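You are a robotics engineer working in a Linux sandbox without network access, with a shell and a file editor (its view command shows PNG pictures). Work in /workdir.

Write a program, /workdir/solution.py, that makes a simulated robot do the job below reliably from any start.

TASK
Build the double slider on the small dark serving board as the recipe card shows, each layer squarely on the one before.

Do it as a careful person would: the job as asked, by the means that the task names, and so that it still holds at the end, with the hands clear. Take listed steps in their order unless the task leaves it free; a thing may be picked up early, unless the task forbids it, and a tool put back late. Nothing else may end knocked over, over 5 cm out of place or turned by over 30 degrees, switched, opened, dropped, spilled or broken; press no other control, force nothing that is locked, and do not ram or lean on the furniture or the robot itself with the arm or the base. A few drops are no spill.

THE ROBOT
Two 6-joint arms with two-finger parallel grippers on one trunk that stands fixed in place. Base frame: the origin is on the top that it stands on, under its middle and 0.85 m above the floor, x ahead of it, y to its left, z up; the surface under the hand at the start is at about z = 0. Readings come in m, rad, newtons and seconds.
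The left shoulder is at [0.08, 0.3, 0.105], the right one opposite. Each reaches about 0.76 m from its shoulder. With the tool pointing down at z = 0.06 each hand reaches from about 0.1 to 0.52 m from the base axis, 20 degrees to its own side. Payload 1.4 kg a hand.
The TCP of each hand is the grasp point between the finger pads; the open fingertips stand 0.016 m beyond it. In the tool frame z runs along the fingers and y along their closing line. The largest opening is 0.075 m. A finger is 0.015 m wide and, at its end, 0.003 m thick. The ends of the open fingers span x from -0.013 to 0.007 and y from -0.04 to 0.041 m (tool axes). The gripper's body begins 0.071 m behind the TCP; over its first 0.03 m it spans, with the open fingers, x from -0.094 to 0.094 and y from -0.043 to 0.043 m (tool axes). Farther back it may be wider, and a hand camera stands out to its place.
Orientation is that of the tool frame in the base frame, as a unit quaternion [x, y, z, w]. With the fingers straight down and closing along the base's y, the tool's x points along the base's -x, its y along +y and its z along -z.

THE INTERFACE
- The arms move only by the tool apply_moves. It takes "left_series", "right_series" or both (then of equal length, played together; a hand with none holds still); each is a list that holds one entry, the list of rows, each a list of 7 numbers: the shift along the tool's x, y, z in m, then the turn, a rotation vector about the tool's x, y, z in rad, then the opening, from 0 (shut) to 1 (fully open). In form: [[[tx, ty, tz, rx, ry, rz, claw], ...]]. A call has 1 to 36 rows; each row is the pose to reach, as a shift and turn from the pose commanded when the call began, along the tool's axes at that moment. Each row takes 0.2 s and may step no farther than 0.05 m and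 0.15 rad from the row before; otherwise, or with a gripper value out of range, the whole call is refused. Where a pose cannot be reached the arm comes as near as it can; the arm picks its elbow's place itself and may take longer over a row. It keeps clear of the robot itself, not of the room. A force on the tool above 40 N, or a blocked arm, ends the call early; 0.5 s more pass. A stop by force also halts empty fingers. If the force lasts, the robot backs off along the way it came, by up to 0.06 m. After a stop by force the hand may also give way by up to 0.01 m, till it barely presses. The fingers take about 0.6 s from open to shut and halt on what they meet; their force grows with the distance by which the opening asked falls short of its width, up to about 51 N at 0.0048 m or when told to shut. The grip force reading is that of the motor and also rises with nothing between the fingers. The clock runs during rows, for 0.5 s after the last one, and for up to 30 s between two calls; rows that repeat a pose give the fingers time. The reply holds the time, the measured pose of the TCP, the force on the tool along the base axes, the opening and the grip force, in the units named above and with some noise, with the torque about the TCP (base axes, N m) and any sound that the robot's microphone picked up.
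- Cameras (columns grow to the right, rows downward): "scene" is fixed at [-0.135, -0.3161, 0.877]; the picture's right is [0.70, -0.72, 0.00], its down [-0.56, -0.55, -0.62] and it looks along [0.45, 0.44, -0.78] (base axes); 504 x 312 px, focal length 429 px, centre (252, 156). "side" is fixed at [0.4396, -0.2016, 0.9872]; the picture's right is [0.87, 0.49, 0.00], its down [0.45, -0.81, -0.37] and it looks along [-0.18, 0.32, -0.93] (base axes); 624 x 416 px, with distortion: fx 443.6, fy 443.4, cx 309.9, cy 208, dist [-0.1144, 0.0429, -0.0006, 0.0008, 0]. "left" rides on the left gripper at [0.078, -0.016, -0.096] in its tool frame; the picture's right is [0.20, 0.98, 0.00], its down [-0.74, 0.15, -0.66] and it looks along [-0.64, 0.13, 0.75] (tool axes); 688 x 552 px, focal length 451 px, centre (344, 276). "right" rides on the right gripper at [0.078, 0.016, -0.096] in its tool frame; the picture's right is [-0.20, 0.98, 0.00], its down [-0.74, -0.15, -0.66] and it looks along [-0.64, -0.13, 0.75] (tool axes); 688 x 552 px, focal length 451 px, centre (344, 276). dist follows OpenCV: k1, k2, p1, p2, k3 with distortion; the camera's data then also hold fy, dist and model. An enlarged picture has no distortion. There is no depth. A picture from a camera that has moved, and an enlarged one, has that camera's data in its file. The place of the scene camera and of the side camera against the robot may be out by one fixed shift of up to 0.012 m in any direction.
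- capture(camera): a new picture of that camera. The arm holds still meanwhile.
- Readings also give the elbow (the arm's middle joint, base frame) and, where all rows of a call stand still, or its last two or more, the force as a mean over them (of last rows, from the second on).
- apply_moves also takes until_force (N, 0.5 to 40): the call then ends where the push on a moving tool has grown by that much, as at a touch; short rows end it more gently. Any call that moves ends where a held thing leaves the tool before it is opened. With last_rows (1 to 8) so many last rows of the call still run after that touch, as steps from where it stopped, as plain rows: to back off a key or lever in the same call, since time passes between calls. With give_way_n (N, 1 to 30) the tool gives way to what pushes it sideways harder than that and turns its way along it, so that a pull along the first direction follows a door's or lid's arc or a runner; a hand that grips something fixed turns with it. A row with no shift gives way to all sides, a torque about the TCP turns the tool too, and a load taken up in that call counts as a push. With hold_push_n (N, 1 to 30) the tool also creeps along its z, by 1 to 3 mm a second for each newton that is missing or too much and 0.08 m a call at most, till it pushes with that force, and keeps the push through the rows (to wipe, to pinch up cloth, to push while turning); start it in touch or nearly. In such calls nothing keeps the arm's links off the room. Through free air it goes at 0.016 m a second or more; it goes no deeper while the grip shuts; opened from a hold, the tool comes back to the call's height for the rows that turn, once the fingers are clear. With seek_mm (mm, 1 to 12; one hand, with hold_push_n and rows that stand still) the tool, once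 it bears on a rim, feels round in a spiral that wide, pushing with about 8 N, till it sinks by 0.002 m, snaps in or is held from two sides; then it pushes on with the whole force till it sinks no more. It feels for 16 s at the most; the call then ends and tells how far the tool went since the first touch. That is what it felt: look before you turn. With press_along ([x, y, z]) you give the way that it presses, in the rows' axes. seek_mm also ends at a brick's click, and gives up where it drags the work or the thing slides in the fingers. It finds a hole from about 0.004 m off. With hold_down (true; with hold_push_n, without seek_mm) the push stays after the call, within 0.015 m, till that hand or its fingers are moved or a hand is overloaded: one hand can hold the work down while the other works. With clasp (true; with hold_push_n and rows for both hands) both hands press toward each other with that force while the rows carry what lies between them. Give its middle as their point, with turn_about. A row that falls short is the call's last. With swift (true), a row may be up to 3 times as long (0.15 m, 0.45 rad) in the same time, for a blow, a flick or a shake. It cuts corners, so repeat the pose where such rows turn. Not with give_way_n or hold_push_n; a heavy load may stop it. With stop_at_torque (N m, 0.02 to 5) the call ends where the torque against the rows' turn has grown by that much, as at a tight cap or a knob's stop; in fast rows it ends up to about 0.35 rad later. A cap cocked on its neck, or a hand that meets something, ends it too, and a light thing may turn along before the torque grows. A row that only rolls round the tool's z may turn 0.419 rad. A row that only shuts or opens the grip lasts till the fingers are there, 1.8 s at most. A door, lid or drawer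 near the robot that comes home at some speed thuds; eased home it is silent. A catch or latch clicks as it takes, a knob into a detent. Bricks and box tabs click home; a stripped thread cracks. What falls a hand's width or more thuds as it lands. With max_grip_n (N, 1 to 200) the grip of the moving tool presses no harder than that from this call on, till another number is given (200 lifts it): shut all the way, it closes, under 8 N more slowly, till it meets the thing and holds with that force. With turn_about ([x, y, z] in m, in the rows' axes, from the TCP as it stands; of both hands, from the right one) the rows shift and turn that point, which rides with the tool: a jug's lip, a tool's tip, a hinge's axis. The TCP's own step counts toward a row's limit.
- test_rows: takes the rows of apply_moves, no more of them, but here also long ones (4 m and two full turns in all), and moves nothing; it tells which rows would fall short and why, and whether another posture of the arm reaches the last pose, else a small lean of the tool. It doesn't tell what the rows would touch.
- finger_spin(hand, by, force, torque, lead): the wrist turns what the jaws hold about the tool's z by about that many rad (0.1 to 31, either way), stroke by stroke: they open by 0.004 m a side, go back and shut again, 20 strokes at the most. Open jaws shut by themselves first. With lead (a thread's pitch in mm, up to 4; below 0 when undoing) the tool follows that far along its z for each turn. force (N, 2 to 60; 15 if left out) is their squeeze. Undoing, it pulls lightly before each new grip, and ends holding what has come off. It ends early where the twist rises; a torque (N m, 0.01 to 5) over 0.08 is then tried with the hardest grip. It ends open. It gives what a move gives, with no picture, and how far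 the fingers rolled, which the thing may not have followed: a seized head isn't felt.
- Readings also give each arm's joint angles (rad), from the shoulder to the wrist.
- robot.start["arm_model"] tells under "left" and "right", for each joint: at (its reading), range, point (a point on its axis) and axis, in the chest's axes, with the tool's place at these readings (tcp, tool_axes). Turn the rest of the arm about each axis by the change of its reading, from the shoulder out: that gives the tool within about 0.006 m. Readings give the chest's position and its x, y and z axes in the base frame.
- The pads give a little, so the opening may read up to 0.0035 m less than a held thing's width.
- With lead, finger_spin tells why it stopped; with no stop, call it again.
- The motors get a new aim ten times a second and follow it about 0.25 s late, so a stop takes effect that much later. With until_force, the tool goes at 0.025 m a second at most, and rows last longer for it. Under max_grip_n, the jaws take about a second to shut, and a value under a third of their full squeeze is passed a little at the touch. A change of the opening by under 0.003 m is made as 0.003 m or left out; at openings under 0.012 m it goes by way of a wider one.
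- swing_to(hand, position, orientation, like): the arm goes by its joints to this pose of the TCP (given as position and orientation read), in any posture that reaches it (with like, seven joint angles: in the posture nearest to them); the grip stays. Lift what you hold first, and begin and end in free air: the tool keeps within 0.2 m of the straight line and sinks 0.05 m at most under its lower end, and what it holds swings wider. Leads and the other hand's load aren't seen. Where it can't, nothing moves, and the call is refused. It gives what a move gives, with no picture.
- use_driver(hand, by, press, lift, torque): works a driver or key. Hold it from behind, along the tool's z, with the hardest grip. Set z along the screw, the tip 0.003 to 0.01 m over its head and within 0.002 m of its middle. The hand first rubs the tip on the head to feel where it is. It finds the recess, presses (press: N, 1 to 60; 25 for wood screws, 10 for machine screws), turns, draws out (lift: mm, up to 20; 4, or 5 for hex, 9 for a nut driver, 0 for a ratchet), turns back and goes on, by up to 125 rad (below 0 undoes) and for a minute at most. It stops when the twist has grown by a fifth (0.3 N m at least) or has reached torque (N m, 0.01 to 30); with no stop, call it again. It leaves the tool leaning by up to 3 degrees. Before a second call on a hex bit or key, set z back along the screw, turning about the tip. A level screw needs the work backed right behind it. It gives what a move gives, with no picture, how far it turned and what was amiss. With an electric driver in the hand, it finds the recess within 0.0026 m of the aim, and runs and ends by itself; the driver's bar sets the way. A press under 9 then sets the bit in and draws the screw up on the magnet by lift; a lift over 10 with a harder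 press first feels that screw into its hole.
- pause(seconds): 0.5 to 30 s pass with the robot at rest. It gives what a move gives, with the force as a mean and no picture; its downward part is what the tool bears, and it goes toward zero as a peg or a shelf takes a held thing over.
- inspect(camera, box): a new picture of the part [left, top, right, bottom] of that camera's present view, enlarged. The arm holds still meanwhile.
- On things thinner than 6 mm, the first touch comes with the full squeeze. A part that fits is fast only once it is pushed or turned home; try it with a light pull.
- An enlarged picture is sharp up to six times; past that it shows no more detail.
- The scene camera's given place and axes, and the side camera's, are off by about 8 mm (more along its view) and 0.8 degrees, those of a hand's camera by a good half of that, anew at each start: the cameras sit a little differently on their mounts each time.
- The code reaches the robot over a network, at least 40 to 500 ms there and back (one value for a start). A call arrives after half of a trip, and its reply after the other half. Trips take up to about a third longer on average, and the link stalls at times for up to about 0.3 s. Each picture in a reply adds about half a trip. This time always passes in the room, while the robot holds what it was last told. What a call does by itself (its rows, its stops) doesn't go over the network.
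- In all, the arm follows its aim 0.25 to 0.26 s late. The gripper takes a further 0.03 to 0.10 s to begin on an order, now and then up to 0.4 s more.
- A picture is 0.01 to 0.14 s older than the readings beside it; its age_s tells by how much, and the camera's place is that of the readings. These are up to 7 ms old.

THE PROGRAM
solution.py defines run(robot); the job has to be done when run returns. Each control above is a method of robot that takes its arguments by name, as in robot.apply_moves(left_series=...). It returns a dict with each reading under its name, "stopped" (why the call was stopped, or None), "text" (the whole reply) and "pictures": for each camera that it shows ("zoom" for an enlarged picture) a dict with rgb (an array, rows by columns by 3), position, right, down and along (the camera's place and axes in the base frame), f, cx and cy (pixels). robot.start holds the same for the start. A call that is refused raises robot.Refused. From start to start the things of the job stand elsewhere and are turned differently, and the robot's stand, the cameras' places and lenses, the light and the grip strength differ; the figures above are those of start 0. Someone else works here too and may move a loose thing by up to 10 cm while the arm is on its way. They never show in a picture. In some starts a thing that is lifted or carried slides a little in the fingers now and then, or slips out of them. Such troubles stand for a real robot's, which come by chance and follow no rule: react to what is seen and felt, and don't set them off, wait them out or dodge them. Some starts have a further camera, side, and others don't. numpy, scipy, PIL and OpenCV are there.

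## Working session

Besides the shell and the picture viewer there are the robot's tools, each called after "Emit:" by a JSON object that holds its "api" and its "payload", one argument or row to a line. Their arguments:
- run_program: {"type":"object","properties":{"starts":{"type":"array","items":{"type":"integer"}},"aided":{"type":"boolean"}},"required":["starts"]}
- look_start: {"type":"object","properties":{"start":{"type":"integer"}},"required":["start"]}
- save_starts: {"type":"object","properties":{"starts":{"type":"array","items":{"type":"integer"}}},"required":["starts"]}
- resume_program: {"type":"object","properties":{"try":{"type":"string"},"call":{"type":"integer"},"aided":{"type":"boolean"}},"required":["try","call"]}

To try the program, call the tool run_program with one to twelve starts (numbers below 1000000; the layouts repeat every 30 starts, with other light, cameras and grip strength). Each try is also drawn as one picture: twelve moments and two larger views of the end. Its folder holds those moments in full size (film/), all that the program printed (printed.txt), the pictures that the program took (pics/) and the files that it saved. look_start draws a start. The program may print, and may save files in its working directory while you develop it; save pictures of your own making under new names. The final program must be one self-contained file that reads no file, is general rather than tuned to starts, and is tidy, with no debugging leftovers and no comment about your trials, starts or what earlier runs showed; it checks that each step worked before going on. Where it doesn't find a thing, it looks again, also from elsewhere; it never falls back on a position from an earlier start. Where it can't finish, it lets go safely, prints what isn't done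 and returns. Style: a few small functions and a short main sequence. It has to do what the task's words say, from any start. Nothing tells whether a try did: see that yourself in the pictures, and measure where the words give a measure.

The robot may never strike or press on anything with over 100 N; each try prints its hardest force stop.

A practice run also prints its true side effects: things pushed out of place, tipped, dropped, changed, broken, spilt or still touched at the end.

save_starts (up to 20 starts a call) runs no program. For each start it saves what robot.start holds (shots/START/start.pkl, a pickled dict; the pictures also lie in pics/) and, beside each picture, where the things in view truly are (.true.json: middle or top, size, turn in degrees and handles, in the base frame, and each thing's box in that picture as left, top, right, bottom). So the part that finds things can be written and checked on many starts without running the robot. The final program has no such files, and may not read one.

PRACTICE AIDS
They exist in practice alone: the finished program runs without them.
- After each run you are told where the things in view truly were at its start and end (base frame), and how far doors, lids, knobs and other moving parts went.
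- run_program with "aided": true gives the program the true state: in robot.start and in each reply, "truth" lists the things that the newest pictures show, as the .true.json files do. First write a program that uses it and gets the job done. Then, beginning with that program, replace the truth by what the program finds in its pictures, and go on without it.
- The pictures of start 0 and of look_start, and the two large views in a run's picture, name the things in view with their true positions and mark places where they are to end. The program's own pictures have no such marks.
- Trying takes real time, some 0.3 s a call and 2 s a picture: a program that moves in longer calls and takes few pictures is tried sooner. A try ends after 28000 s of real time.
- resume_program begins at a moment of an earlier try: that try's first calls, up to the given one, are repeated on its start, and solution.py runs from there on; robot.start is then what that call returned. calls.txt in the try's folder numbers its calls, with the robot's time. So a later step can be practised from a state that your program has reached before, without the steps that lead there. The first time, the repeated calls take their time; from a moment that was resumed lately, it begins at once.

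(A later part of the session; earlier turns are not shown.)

```bash
cd /workdir/dev && ls && cat p1_shapes.py p2_arm.py
```

```text
arm0.py
b.sh
ba.pkl
ba.py
base.py
build.sh
col.py
cr.py
cs.py
ds.py
e1.py
e2.py
e3.py
e4.py
e5.py
em.py
fing.pkl
fing.py
fr.py
ft.py
jt.py
kin.py
lag.py
lf.py
lg.py
lk.py
lo.py
ls.py
m.png
m1.png
m2.png
mont.py
p1_shapes.py
p2_arm.py
p2_v2.py
p3_see.py
p3_v2.py
p4_job.py
p4_v1.py
p4_v2.py
pv.py
rp.py
sh.py
show.py
shp.py
sil.py
sm.py
spk.py
stats.py
t1.py
t2.py
t3.py
t4.py
tt.py
tx.py
u.py
wrap.py
x1.py
x2.py
x3.py
x4.py
x5.py
"""Builds the double slider on the serving board, one checked layer at a time.

The fixed cameras only tell where to look. Each hand camera is calibrated on its own fingers, and
every picture then refines both the arm's errors and the places of the things from their outlines.
"""
from collections import namedtuple
from itertools import product

import cv2
import numpy as np
from scipy.spatial.transform import Rotation

RECIPE = ("heel", "lettuce", "tomato", "patty", "cheddar", "patty", "cheddar", "crown")

# rings: the shape as rounded rectangles (height, half x, half y, corner radius), in metres
# hue, chroma: the range of its colour; rough: how far its outline may stray from that shape
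# tips: height of the fingertips over its underside in a grip; grip: the opening that holds it
Kind = namedtuple("Kind", "rings hue chroma rough tips grip", defaults=(0, 0))


def disc(*profile):
    return [(z, radius, radius, radius) for z, radius in profile]


def plate(half, corner, thickness):
    return [(0, half, half, corner), (thickness, half, half, corner)]


KINDS = {
    "tray": Kind([(.005, .082, .092, .009), (.0105, .085, .095, .012), (.012, .084, .094, .011)],
                 None, None, .0003),
    "board": Kind([(0, .063, .063, .003), (.002, .065, .065, .004), (.018, .065, .065, .004),
                   (.02, .063, .063, .003)], (15, 55), (.15, .8), .0003),
    "heel": Kind(disc((.0157, .0284)), (64, 102), (.1, .55), .0005, .004, .051),
    "crown": Kind(disc((.001, .028), (.0067, .0287), (.0154, .0257), (.023, .0174), (.026, .006)),
                  (48, 84), (.5, 1.3), .0005, .0025, .049),
    "patty": Kind(disc((0, .026), (.004, .0287), (.007, .0288), (.012, .026)),
                  (5, 45), (.12, .65), .0015, .0025, .051),
    "tomato": Kind(disc((0, .0267), (.008, .0267)), (0, 42), (.65, 3), .0005, .002, .046),
    "cheddar": Kind(plate(.0267, .001, .002), (54, 88), (.55, 3), .0007, -.0065, .047),
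    "lettuce": Kind(plate(.0322, .025, .002), (98, 135), (.3, 3), .0012, -.007, .058),
}
LIMP = ("cheddar", "lettuce")
ON_RIBS = LIMP + ("tomato",)
TRAY_FLOOR, TRAY_RIBS = .004, .012
GRIP_FORCE = 3.5


class GiveUp(Exception):
    """The job cannot be carried on."""


def turn(yaw):
    c, s = np.cos(yaw), np.sin(yaw)
    return np.array([[c, -s, 0], [s, c, 0], [0, 0, 1]])


def wrap(angle):
    return (angle + np.pi) % (2 * np.pi) - np.pi


def surface_points(rings, count=48):
    angles = (np.arange(count) + .5) * 2 * np.pi / count
    c, s = np.cos(angles), np.sin(angles)
    return np.vstack([np.c_[np.sign(c) * (x - r) + r * c, np.sign(s) * (y - r) + r * s, np.full(count, z)]
                      for z, x, y, r in rings])


SURFACE = {name: surface_points(kind.rings) for name, kind in KINDS.items()}
HALF = {name: np.max(kind.rings, axis=0)[1:] for name, kind in KINDS.items()}
HEIGHT = {name: kind.rings[-1][0] for name, kind in KINDS.items()}


def distance_outside(name, points):
    """Signed distance of points, given in a thing's own axes, from its outline seen from above."""
    corner = HALF[name][2]
    over = np.abs(points[..., :2]) - HALF[name][:2] + corner
    return np.linalg.norm(np.maximum(over, 0), axis=-1) + np.minimum(over.max(-1), 0) - corner


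class Belief:
    """Joint Gaussian estimate of the arms' errors and the things' places."""

    def __init__(self):
        self.mean, self.cov = np.zeros(0), np.zeros((0, 0))

    def add(self, count):
        self.mean, self.cov = np.pad(self.mean, (0, count)), np.pad(self.cov, (0, count))
        return slice(len(self.mean) - count, len(self.mean))

    def reset(self, slot, values, sigma):
        self.mean[slot] = values
        self.cov[slot, :] = self.cov[:, slot] = 0
        self.loosen(slot, sigma)

    def loosen(self, slot, sigma):
        self.cov[slot, slot] += np.diag(np.square(sigma))

    def state(self):
        return self.mean.copy(), self.cov.copy()

    def restore(self, state):
        self.mean, self.cov = state[0].copy(), state[1].copy()


class Thing:
    """Something to track: x, y, z and yaw of its underside, relative to what carries it."""

    def __init__(self, belief, name):
        self.belief, self.name, self.slot = belief, name, belief.add(4)
        self.carrier, self.squeezed_to, self.ever_seen, self.lost = None, None, False, True
        belief.loosen(self.slot, [1] * 4)

    def frame(self, mean=None):
        mean = self.belief.mean if mean is None else mean
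        origin, axes = self.carrier.frame(mean) if self.carrier else (np.zeros(3), np.eye(3))
        return origin + axes @ mean[self.slot][:3], axes @ turn(mean[self.slot][3])

    def put(self, position, yaw, sigma, carrier=None, squeezed_to=None):
        origin, axes = carrier.frame() if carrier else (np.zeros(3), np.eye(3))
        self.carrier, self.squeezed_to, self.lost = carrier, squeezed_to, False
        local = [*(position - origin) @ axes, yaw - np.arctan2(axes[1, 0], axes[0, 0])]
        self.belief.reset(self.slot, local, sigma)

    def deformed(self, points):
        """Between the fingers a thing gets narrower, and a limp one arches up."""
        if not self.squeezed_to or self.name == "tomato":
            return points
        full = 2 * HALF[self.name][1]
        width = min(self.squeezed_to, full)
        arch = (self.name in LIMP) * 2 / np.pi * np.sqrt(width * (full - width))
        return points * [1, width / full, 1] + np.outer(arch * np.cos(np.pi * points[:, 1] / full), [0, 0, 1])

    def outside(self, points):
        origin, axes = self.frame()
        return distance_outside(self.name, (points - origin) @ axes)

    @property
    def position(self):
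        return self.frame()[0]

    @property
    def yaw(self):
        return np.arctan2(*self.frame()[1][1::-1, 0])

    @property
    def top(self):
        return self.position[2] + HEIGHT[self.name]


# ---------------------------------------------------------------- arms

JOINTS = [0, 1, 3, 4, 5, 6]
FULL_OPENING = .075
FINGERTIP = np.array([-.001, 0, .016])
HAND = np.array([(.094, 0, -.08)] + [(x, side * y, -.08) for x, y in ((.094, .022), (0, .06), (-.05, .06))
                                     for side in (1, -1)])
JOINT_PLAY = np.array([6, 18, 16, 11, 11, 9]) * 1e-3
JOINT_ERROR = np.array([12, 12, 18, 65, 30, 40]) * 1e-3

# the place between the fingertips, the way the hand faces and how far the fingers lean that way
Pose = namedtuple("Pose", "tip yaw lean")


def tool_axes(yaw, lean):
    return Rotation.from_euler("ZY", [yaw, -lean]).as_matrix() * [-1, 1, -1]


def hand_outline(pose):
    return pose.tip + (HAND - FINGERTIP) @ tool_axes(pose.yaw, pose.lean).T


def shifted(pose, back=0.0, height=None):
    tip = pose.tip - back * turn(pose.yaw)[:, 0]
    return pose._replace(tip=tip if height is None else np.r_[tip[:2], height])


class Arm:
    """One arm: kinematics with estimated joint offsets, and moves that allow for joint friction."""

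    def __init__(self, robot, side, belief):
        self.robot, self.side, self.belief = robot, side, belief
        model, chest = robot.start["arm_model"][side], np.array(robot.start["chest position"])
        self.home, self.limits, self.pivots, self.hinges = (
            np.array(model[key])[JOINTS] for key in ("at", "range", "point", "axis"))
        self.pivots, self.tcp = self.pivots + chest, np.array(model["tcp"]) + chest
        self.hinges /= np.linalg.norm(self.hinges, axis=1)[:, None]
        self.axes = Rotation.from_matrix(np.transpose(model["tool_axes"])).as_matrix()
        self.slot, self.opening, self.level = belief.add(9), FULL_OPENING, np.eye(3)
        self.read(robot.start)
        self.aim, self.lead = self.joints, np.array([-JOINT_PLAY, JOINT_PLAY])
        self.blur(JOINT_ERROR, .004)

    def blur(self, joint_sigma, shift_sigma):
        """Makes the joint offsets and the place of the tool less certain."""
        spread = np.diag(np.r_[joint_sigma * np.ones(6), [shift_sigma] * 3])
        spread[6:, :6] = -self.chain(self.joints)[2][:3] * joint_sigma
        self.belief.cov[self.slot, self.slot] += spread @ spread.T

    def read(self, reply):
        axes = Rotation.from_quat(reply[self.side + "_orientation"]).as_matrix()
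        coarse = np.array(reply[self.side + "_joint angles"])[JOINTS]
        self.joints = self.solve(np.array(reply[self.side + "_position"]), axes, coarse)
        self.width = reply[self.side + "_grip_width"]

    def chain(self, joints):
        """The TCP's position, axes and Jacobian at these joint angles."""
        shift, axes, pivots, hinges = np.zeros(3), np.eye(3), [], []
        turns = Rotation.from_rotvec(self.hinges * (joints - self.home)[:, None]).as_matrix()
        for pivot, hinge, step in zip(self.pivots, self.hinges, turns):
            pivots.append(axes @ pivot + shift)
            hinges.append(axes @ hinge)
            shift, axes = pivots[-1] - axes @ step @ pivot, axes @ step
        tcp = axes @ self.tcp + shift
        return tcp, axes @ self.axes, np.hstack([np.cross(hinges, tcp - pivots), hinges]).T

    def solve(self, tcp, axes, joints):
        for _ in range(25):
            now, now_axes, jacobian = self.chain(joints)
            error = np.r_[tcp - now, Rotation.from_matrix(axes @ now_axes.T).as_rotvec()]
            if np.abs(error).max() < 2e-5:
                break
            step = np.linalg.solve(jacobian.T @ jacobian + 1e-5 * np.eye(6), jacobian.T @ error)
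            joints = joints + step / max(1, np.abs(step).max() / .4)
        return joints

    def tool(self, mean=None):
        """Where the TCP truly is, and its axes."""
        error = (self.belief.mean if mean is None else mean)[self.slot]
        tcp, axes, _ = self.chain(self.joints + error[:6])
        return tcp + error[6:], axes

    def frame(self, mean=None):
        """Axes at the fingertips that were level when the hand last gripped."""
        tcp, axes = self.tool(mean)
        return tcp + axes @ FINGERTIP, axes @ self.level

    @property
    def pose(self):
        tcp, axes = self.tool()
        yaw = np.arctan2(-axes[0, 1], axes[1, 1])
        return Pose(tcp + axes @ FINGERTIP, yaw, np.arcsin(axes[:, 2] @ turn(yaw)[:, 0]))

    def bearing(self, point):
        return np.arctan2(*(point - self.pivots[0])[1::-1])

    def joints_for(self, pose, near):
        error, axes = self.belief.mean[self.slot], tool_axes(pose.yaw, pose.lean)
        return self.solve(pose.tip - axes @ FINGERTIP - error[6:], axes, near + error[:6]) - error[:6]

    def clearance(self, pose):
        """How far the hand stays from the trunk and from the arms' bases."""
        posts = np.array([(0, 0), self.pivots[0, :2], self.pivots[0, :2] * [1, -1]])
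        return np.linalg.norm(hand_outline(pose)[:, None, :2] - posts, axis=-1).min() - .07

    def reaches(self, pose):
        bearing = self.bearing(pose.tip)
        guess = self.home + self.hinges[:, 2] * [bearing, 0, 0, 0, 0, wrap(pose.yaw - bearing)]
        joints = self.joints_for(pose, guess)
        return self.clearance(pose) > 0 \
            and np.all(np.abs(joints - self.limits.mean(1)) < np.ptp(self.limits, axis=1) / 2 - .08)

    def track(self, poses, stride):
        """Joint angles along eased straight lines through the poses."""
        path, start = [self.joints], self.pose
        for end in poses:
            swing = wrap(self.bearing(end.tip) - self.bearing(start.tip))
            swing += wrap(end.yaw - self.bearing(end.tip)) - wrap(start.yaw - self.bearing(start.tip))
            count = max(np.linalg.norm(end.tip - start.tip) / stride, abs(swing) / .07,
                        abs(end.lean - start.lean) / .05)
            for t in (1 - np.cos(np.linspace(0, np.pi, int(count) + 2)[1:])) / 2:
                pose = Pose(start.tip + t * (end.tip - start.tip), start.yaw + t * swing,
                            start.lean + t * (end.lean - start.lean))
                path.append(np.clip(self.joints_for(pose, path[-1]), *(self.limits + [.03, -.03]).T))
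            start = end
        return path[1:]

    def send(self, aims, opening, **options):
        """Plays joint aims as rows, split up where they would be too long. Tells why it stopped."""
        steps, self.opening = [], opening
        for before, aim in zip([self.aim] + aims, aims):
            motion = self.chain(before)[2] @ (aim - before)
            parts = int(max(np.linalg.norm(motion[:3]) / .045, np.linalg.norm(motion[3:]) / .135)) + 1
            steps += list(np.linspace(before, aim, parts + 1)[1:])
        for first in range(0, len(steps), 36):
            origin, axes, _ = self.chain(self.aim)
            rows = []
            for self.aim in steps[first:first + 36]:
                tcp, goal, _ = self.chain(self.aim)
                rows.append([*(tcp - origin) @ axes, *Rotation.from_matrix(axes.T @ goal).as_rotvec(),
                             opening / FULL_OPENING])
            reply = self.robot.apply_moves(**{self.side + "_series": [np.array(rows).tolist()]}, **options)
            self.read(reply)
            if reply["stopped"]:
                self.aim = self.joints
                return reply["stopped"]
            if "out of reach" in reply["text"]:
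                self.aim = self.joints + np.clip(self.aim - self.joints, *self.lead)
                return "out of reach"
        return None

    def move(self, *poses, stride=.022, opening=None):
        """Leads each joint by what its friction holds back, and learns that lead as it goes."""
        at, lead, way, aims = self.joints, self.aim - self.joints, np.zeros(6), []
        for joints in self.track(poses, stride):
            moving = np.abs(joints - at) > .0012
            way = np.where(moving, np.sign(joints - at), way)
            lead = np.where(moving, np.where(way > 0, self.lead[1], self.lead[0]), lead)
            at = np.where(moving, joints, at)
            aims.append(at + lead)
        opening = self.opening if opening is None else opening
        stopped = self.send(aims + aims[-1:] * 3, opening)
        if not stopped:
            missed = np.clip(at - self.joints, -.006, .006)
            self.lead += .3 * missed * np.array([way < 0, way > 0])
        return stopped

    def settle(self, pose, **options):
        for _ in range(3):
            stopped = self.move(pose, **options)
            if stopped or np.linalg.norm(self.pose.tip - pose.tip) < .0012:
                break
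        return stopped

    def touch_down(self):
        """Sinks in short steps until the fingertips rest lightly on something. False if nothing is there."""
        heights = [self.pose.tip[2]]
        step = np.linalg.solve(self.chain(self.joints)[2], [0, 0, -.0012, 0, 0, 0])
        aim = np.where(np.abs(step) > .0004, self.joints + np.where(step > 0, self.lead[1], self.lead[0]), self.aim)
        for count in range(1, 11):
            self.send([aim + count * step], self.opening)
            heights.append(self.pose.tip[2])
            if count > 2 and heights[-3] - heights[-1] < .0008:
                note("   touch", np.array(heights) * 1e3, LOG[-1][2][self.side + "_wrist_force"][2])
                return True
        return False

    def fingers(self, opening, force=GRIP_FORCE):
        """Gently sets the opening, and waits until the fingers have come to rest."""
        for _ in range(4):
            before = self.width
            self.send([self.aim] * 3, opening, max_grip_n=force)
            if min(abs(self.width - before) / .0006, abs(self.width - opening) / .0015) < 1:
                break
```

```bash
cd /workdir/dev && cat p3_see.py
```

```text
# ---------------------------------------------------------------- pictures

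# the side view of a finger in the tool's axes; y counts outward from its inner face
FINGER = np.array([(-.0432, 0, -.035), (-.0263, 0, -.01), (-.0065, 0, .016), (.0055, 0, .016),
                   (.0055, .0028, .016), (.006, .0058, -.004), (.0072, .0094, -.02), (.007, .0184, -.04)])
FINGER_ROOT = np.array([(.012, 0, -.065), (.012, .04, -.06), (-.05, 0, -.06)])
GRIPPER_ROW = 455
CAMERA_MOUNT = {"left": ((.0783, -.0164, -.0967), (-.5999, -.4882, 1.3035)),
                "right": ((.0782, .0162, -.0961), (-.515, -.6331, 1.6895))}
CELL = .002
TABLE = np.stack(np.meshgrid(np.arange(-.06, .68, CELL), np.arange(-.6, .6, CELL), indexing="ij"), -1)


def ramp(value, low, high):
    return np.clip((value - low) / (high - low), 0, 1)


def smooth(image, sigma):
    return cv2.GaussianBlur(image, (0, 0), sigma)


def sample(image, pixels, border=cv2.BORDER_REPLICATE):
    pixels = np.clip(pixels, -1e4, 1e4).astype(np.float32)
    return cv2.remap(image, pixels[..., 0], pixels[..., 1], cv2.INTER_LINEAR, borderMode=border)


def blank_out(mask, pixels, margin):
    hull = cv2.convexHull(np.clip(pixels, -1e4, 1e4).astype(np.int32))
    cv2.fillConvexPoly(mask, hull, 0)
    cv2.polylines(mask, [hull], True, 0, 2 * margin)


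def given_camera(picture):
    axes = np.transpose([picture[key] for key in ("right", "down", "along")])
    return np.array(picture["position"]), Rotation.from_matrix(axes).as_matrix()


class View:
    """A picture with its camera. Hue and chroma come from channel ratios, which shade hardly changes."""

    def __init__(self, picture, hand=None):
        self.rgb, self.hand, self.given = smooth(picture["rgb"].astype(np.float32), .8), hand, given_camera(picture)
        self.focal = np.array([picture["f"], picture.get("fy", picture["f"])])
        self.centre = np.array([picture["cx"], picture["cy"]]) - .5
        self.distortion, self.reach = picture.get("dist"), .46 if hand else 3
        log = np.log(self.rgb + 8)
        red, yellow = log[..., 0] - log[..., 1], log[..., 1] - log[..., 2]
        grey = (np.hypot(red, yellow) < .25) & (np.abs(self.rgb.max(-1) - 145) < 100)
        if grey.mean() > .02:
            red, yellow = red - np.median(red[grey]), yellow - np.median(yellow[grey])
        self.hue, self.chroma, self.light = np.degrees(np.arctan2(yellow, red)), np.hypot(red, yellow), log.mean(-1)
        self.free = np.pad(np.ones(np.subtract(self.light.shape, 8), np.uint8), 4)
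        self.off_board, self.maps = np.ones_like(self.free), {}

    def camera(self, mean=None):
        if not self.hand:
            return self.given
        (tcp, axes), (offset, turned) = self.hand.arm.tool(mean), self.hand.mount
        return tcp + axes @ offset, axes @ turned

    def project(self, points, camera):
        local = (points - camera[0]) @ camera[1]
        ray = local[..., :2] / np.maximum(local[..., 2:], 1e-3)
        if self.distortion is not None:
            square = np.minimum(np.square(ray).sum(-1, keepdims=True), 1.5)
            ray = ray * (1 + self.distortion[0] * square + self.distortion[1] * square ** 2)
        return ray * self.focal + self.centre

    def speckle(self):
        xx, yy, xy = (cv2.Sobel(smooth(np.log(self.rgb.mean(-1) + 20), 3), -1, *order)
                      for order in ((2, 0), (0, 2), (1, 1)))
        return ramp(smooth(np.abs(np.abs(xx + yy) / 2 - np.hypot((xx - yy) / 2, xy)), 4), .0014, .0028)

    def likeness(self, name):
        """How much each pixel looks like the thing. On the board only its speckle tells a patty."""
        if name not in self.maps:
            if name == "tray":
                self.maps[name] = .9 * self.light - self.chroma
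            elif name == "speckle":
                self.maps[name] = self.speckle()
            else:
                (first, last), (low, high) = KINDS[name].hue, KINDS[name].chroma
                self.maps[name] = ramp(np.minimum(self.hue - first, last - self.hue), -5, 5) \
                    * ramp(self.chroma, .6 * low, 1.4 * low) * ramp(self.chroma, 1.15 * high, .85 * high)
        if name == "patty" and not self.off_board.all():
            return self.maps[name] * np.maximum(self.off_board, self.likeness("speckle"))
        return self.maps[name]


class HandCamera:
    """A hand camera. It learns where it sits from the outlines of the fingers in its first pictures."""

    def __init__(self, arm):
        self.arm, self.finger_views = arm, []
        offset, turned = CAMERA_MOUNT[arm.side]
        self.nominal = self.mount = np.array(offset), Rotation.from_rotvec(turned).as_matrix()
        self.last_place, axes, _ = arm.chain(arm.joints)
        position, given_axes = given_camera(arm.robot.start["pictures"][arm.side])
        self.tool_in_camera = (self.last_place - position) @ given_axes, given_axes.T @ axes

    def capture(self, empty):
        arm = self.arm
        view = View(arm.robot.capture(camera=arm.side)["pictures"][arm.side], self)
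        place = view.given[0] + view.given[1] @ self.tool_in_camera[0]
        arm.joints = arm.solve(place, view.given[1] @ self.tool_in_camera[1], arm.joints)
        share = min(1, .3 + np.linalg.norm(place - self.last_place) / .15)
        arm.blur(.004 * share, .0012 * share)
        self.last_place = place
        if empty and len(self.finger_views) < 5:
            self.finger_views.append((view, arm.width))
            before, self.mount = self.mount, self.find_mount()
            arm.blur(0, np.linalg.norm(self.mount[0] - before[0]))
        finger = np.vstack([FINGER, FINGER_ROOT]) + [0, arm.width / 2, 0]
        for side in (1, -1):
            blank_out(view.free, view.project(finger * [1, side, 1], self.mount), 6)
        view.free[GRIPPER_ROW:] = 0
        return view

    def find_mount(self):
        offset, turned = self.nominal
        along = np.tile(np.diff(FINGER, axis=0), (6, 1))
        edge = np.tile(FINGER[:-1], (6, 1)) + along * np.linspace(.1, .9, 6).repeat(len(FINGER) - 1)[:, None]
        for span, count, blur in ((.013, 27, 2.), (.0015, 13, 1.), (.0003, 7, .8)):
            steps = np.linspace(-span, span, count)
            trials, score = offset + np.stack(np.meshgrid(steps, steps, steps), -1).reshape(-1, 1, 3), 0
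            for (view, width), side in product(self.finger_views, ([1, 1, 1], [1, -1, 1])):
                image = smooth(np.sqrt(view.rgb + 4), blur)
                points, ahead = ((p + [0, width / 2, 0]) * side for p in (edge, edge + .01 * along))
                normal = (view.project(ahead, self.nominal) - view.project(points, self.nominal))[:, ::-1]
                normal *= [blur, -blur] / np.linalg.norm(normal, axis=1)[:, None]
                pixels = view.project(points, (trials, turned))
                contrast = np.abs(sample(image, pixels + normal) - sample(image, pixels - normal)).mean(-1)
                score = score + np.tanh(contrast / .7).sum(1)
            offset = trials[np.argmax(score), 0]
        return offset, turned


def silhouette(view, thing, camera):
    """Evenly spaced points of the thing's outline in the view: own axes, pixels and outward normals."""
    origin, axes = thing.frame()
    points = SURFACE[thing.name]
    pixels = view.project(origin + points @ axes.T, camera)
    hull = cv2.convexHull(pixels.astype(np.float32), returnPoints=False)[:, 0]
    hull = np.r_[hull, hull[0]]
    length = np.r_[0, np.cumsum(np.linalg.norm(np.diff(pixels[hull], axis=0), axis=1))]
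    stops = np.linspace(0, length[-1], int(np.clip(length[-1] / 7, 24, 160)), endpoint=False)
    points = thing.deformed(np.stack([np.interp(stops, length, points[hull, k]) for k in range(3)], 1))
    pixels = view.project(origin + points @ axes.T, camera)
    tangent = np.roll(pixels, -1, 0) - np.roll(pixels, 1, 0)
    return points, pixels, tangent[:, ::-1] * [1, -1] / (np.linalg.norm(tangent, axis=1)[:, None] + 1e-9)


def in_front(view, thing, camera):
    origin, axes = thing.frame()
    depth = (origin + SURFACE[thing.name] @ axes.T - camera[0]) @ camera[1][:, 2]
    return depth.min() > .02 and np.linalg.norm(origin - camera[0]) < view.reach


def find_edges(view, name, pixels, normals, reach):
    """Searches along each normal for the place where the thing's colour ends."""
    steps = np.arange(-reach - 4, reach + 5)
    lines = pixels[:, None] + normals[:, None] * steps[:, None]
    rgb, like = sample(view.rgb, lines), sample(view.likeness(name), lines)
    if name == "board":
        like = like * (.4 + .6 * ramp(sample(view.chroma, lines), .2, .42))
    drop = np.clip((like[:, :-8] + like[:, 1:-7] - like[:, 7:-1] - like[:, 8:]) / 2, 0, 1)
    slope = np.linalg.norm(rgb[:, 2:] - rgb[:, :-2], axis=-1)
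    rows, best = np.arange(len(rgb)), np.argmax(drop * np.sqrt(slope[:, 3:-3]), axis=1)
    before, peak, after = (slope[rows, best + k] for k in (2, 3, 4))
    fine = np.clip(.5 * (before - after) / np.minimum(before - 2 * peak + after, -1e-6), -1, 1)
    return drop[rows, best] > .3, steps[best + 4] + fine


Trace = namedtuple("Trace", "thing points pixels normals noise shown")
# the share of the visible outline that has an edge, and the share of the outline that is visible
Support = namedtuple("Support", "fit cover", defaults=(0, 0))


def trace(view, things, wanted, reach):
    """The edges found around the visible part of each wanted thing's outline."""
    camera, free, traces = view.camera(), view.free.copy(), []
    for thing in sorted(things, key=lambda t: (not t.squeezed_to, t.name == "tray", -t.top)):
        if not in_front(view, thing, camera):
            continue
        points, pixels, normals = silhouette(view, thing, camera)
        shown = sample(free, pixels[None], cv2.BORDER_CONSTANT)[0] > 0
        blank_out(free, pixels, 6)
        if thing in wanted and shown.sum() >= 8:
            found, gap = find_edges(view, thing.name, pixels[shown], normals[shown], reach)
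            edges = pixels[shown] + normals[shown] * gap[:, None]
            rough = max(KINDS[thing.name].rough, .0012 if thing.squeezed_to else 0)
            noise = max(1., rough * view.focal[0] / np.linalg.norm(thing.position - camera[0]))
            traces.append(Trace(thing, points[shown][found], edges[found], normals[shown][found], noise, shown))
    return traces


def misfits(view, traces, mean):
    camera, gaps = view.camera(mean), []
    for t in traces:
        origin, axes = t.thing.frame(mean)
        gaps.append(((view.project(origin + t.points @ axes.T, camera) - t.pixels) * t.normals).sum(1))
    return gaps


def align(view, belief, things, wanted):
    """Fits the arm's errors and the wanted things' places to the picture; gives each thing's Support."""
    prior, weight = belief.mean.copy(), np.linalg.inv(belief.cov)
    for reach in (36, 24, 14, 9, 7):
        traces = trace(view, things, wanted, reach)
        if not traces:
            belief.mean = prior
            return {}
        owners = {view.hand.arm} | {owner for t in traces for owner in (t.thing, t.thing.carrier) if owner}
        noise = np.concatenate([np.full(len(t.points), t.noise) for t in traces])
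        gaps = np.concatenate(misfits(view, traces, belief.mean))
        jacobian, step = np.zeros((len(gaps), len(prior))), np.zeros(len(prior))
        for k in np.concatenate([np.r_[owner.slot] for owner in owners]):
            nudged = belief.mean + 1e-6 * (np.arange(len(prior)) == k)
            jacobian[:, k] = (np.concatenate(misfits(view, traces, nudged)) - gaps) / 1e-6
        for scale in (reach / 2, reach / 4, reach / 7):
            trust = 1 / (1 + np.square((gaps + jacobian @ step) / np.maximum(scale, noise))) / np.square(2.5 * noise)
            hessian = weight + jacobian.T @ (jacobian * trust[:, None])
            step = -np.linalg.solve(hessian, weight @ (belief.mean - prior) + jacobian.T @ (trust * gaps))
        belief.mean = belief.mean + step
    belief.cov = np.linalg.inv(hessian)
    return {t.thing: Support((np.abs(gaps) < 1.2 + 1.5 * t.noise).sum() / t.shown.sum(), t.shown.mean())
            for t, gaps in zip(traces, misfits(view, traces, belief.mean))}


def ribbing(view, tray):
    """How clearly the tray shows ribs that run along its length."""
    origin, axes = tray.frame()
    steps = np.arange(-.07, .07, .001)
    plane = np.stack(np.meshgrid(steps, steps, [TRAY_RIBS], indexing="ij"), -1)[:, :, 0]
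    pixels = view.project(origin + plane @ axes.T, view.camera())
    bare = cv2.erode(sample(view.free * (view.chroma < .35), pixels, cv2.BORDER_CONSTANT), np.ones((7, 7)))
    across, along = (np.sum(np.abs(slope) * bare) for slope in np.gradient(sample(view.light, pixels)))
    return ramp((across - along) / (bare.sum() + 300), .02, .045)


def filling(view, thing):
    """The share of the thing's outline that is filled with its colour."""
    pixels = silhouette(view, thing, view.camera())[1]
    inside = pixels.mean(0) + np.array([.3, .55, .8])[:, None, None] * (pixels - pixels.mean(0))
    free = sample(view.free, inside, cv2.BORDER_CONSTANT)
    return (sample(view.likeness(thing.name), inside) * free).sum() / max(free.sum(), 1)


Candidate = namedtuple("Candidate", "score name position yaw")


def candidates(view, name, height, free):
    """Places at that height where the picture, seen from above, has the thing's colour in its shape."""
    camera, rise = view.camera(), HEIGHT[name] * (.5 if name == "crown" else .8)
    near = np.abs(TABLE - camera[0][:2]) < view.reach
    plane = TABLE[near[:, 0, 0]][:, near[0, :, 1]]
    plane = np.dstack([plane, np.full(plane.shape[:2], height + rise)])
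    pixels = view.project(plane, camera)
    valid = sample(free.astype(np.float32), pixels, cv2.BORDER_CONSTANT)
    valid *= np.linalg.norm(plane - camera[0], axis=-1) < view.reach
    like = sample(smooth(view.likeness(name), 1), pixels) * valid
    span = int(np.hypot(*HALF[name][:2]) / CELL) + 8
    cells = np.stack(np.meshgrid(*[np.arange(-span, span + 1) * CELL] * 2, [0], indexing="ij"), -1)[:, :, 0]
    found = []
    for yaw in np.radians(np.arange(0, {"tray": 180, "board": 90, "cheddar": 90, "lettuce": 90}.get(name, 1), 9)):
        distance, means, cover = distance_outside(name, cells @ turn(yaw)), [], 1
        for band in ((distance > -.03) & (distance < -.001), (distance > .003) & (distance < .012)):
            seen, total = (cv2.filter2D(image, -1, band / band.sum(), borderType=0) for image in (valid, like))
            means, cover = means + [total / (seen + .01)], np.minimum(cover, seen)
        score = (means[0] - means[1]) * ramp(cover, .1, .7)
        peaks = np.argwhere((score > .35) & (score == cv2.dilate(score, np.ones((21, 21)))))
        found += [Candidate(score[i, j], name, plane[i, j] - [0, 0, rise], yaw) for i, j in peaks]
    return found


def distinct(found, spacing):
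    """The best candidates, without those that repeat a better one."""
    kept = []
    for new in sorted(found, key=lambda c: -c.score):
        if not any(np.linalg.norm(new.position - old.position) < spacing
                   and (new.name != "tray" or np.cos(2 * (new.yaw - old.yaw)) > -.7) for old in kept):
            kept.append(new)
    return kept
```

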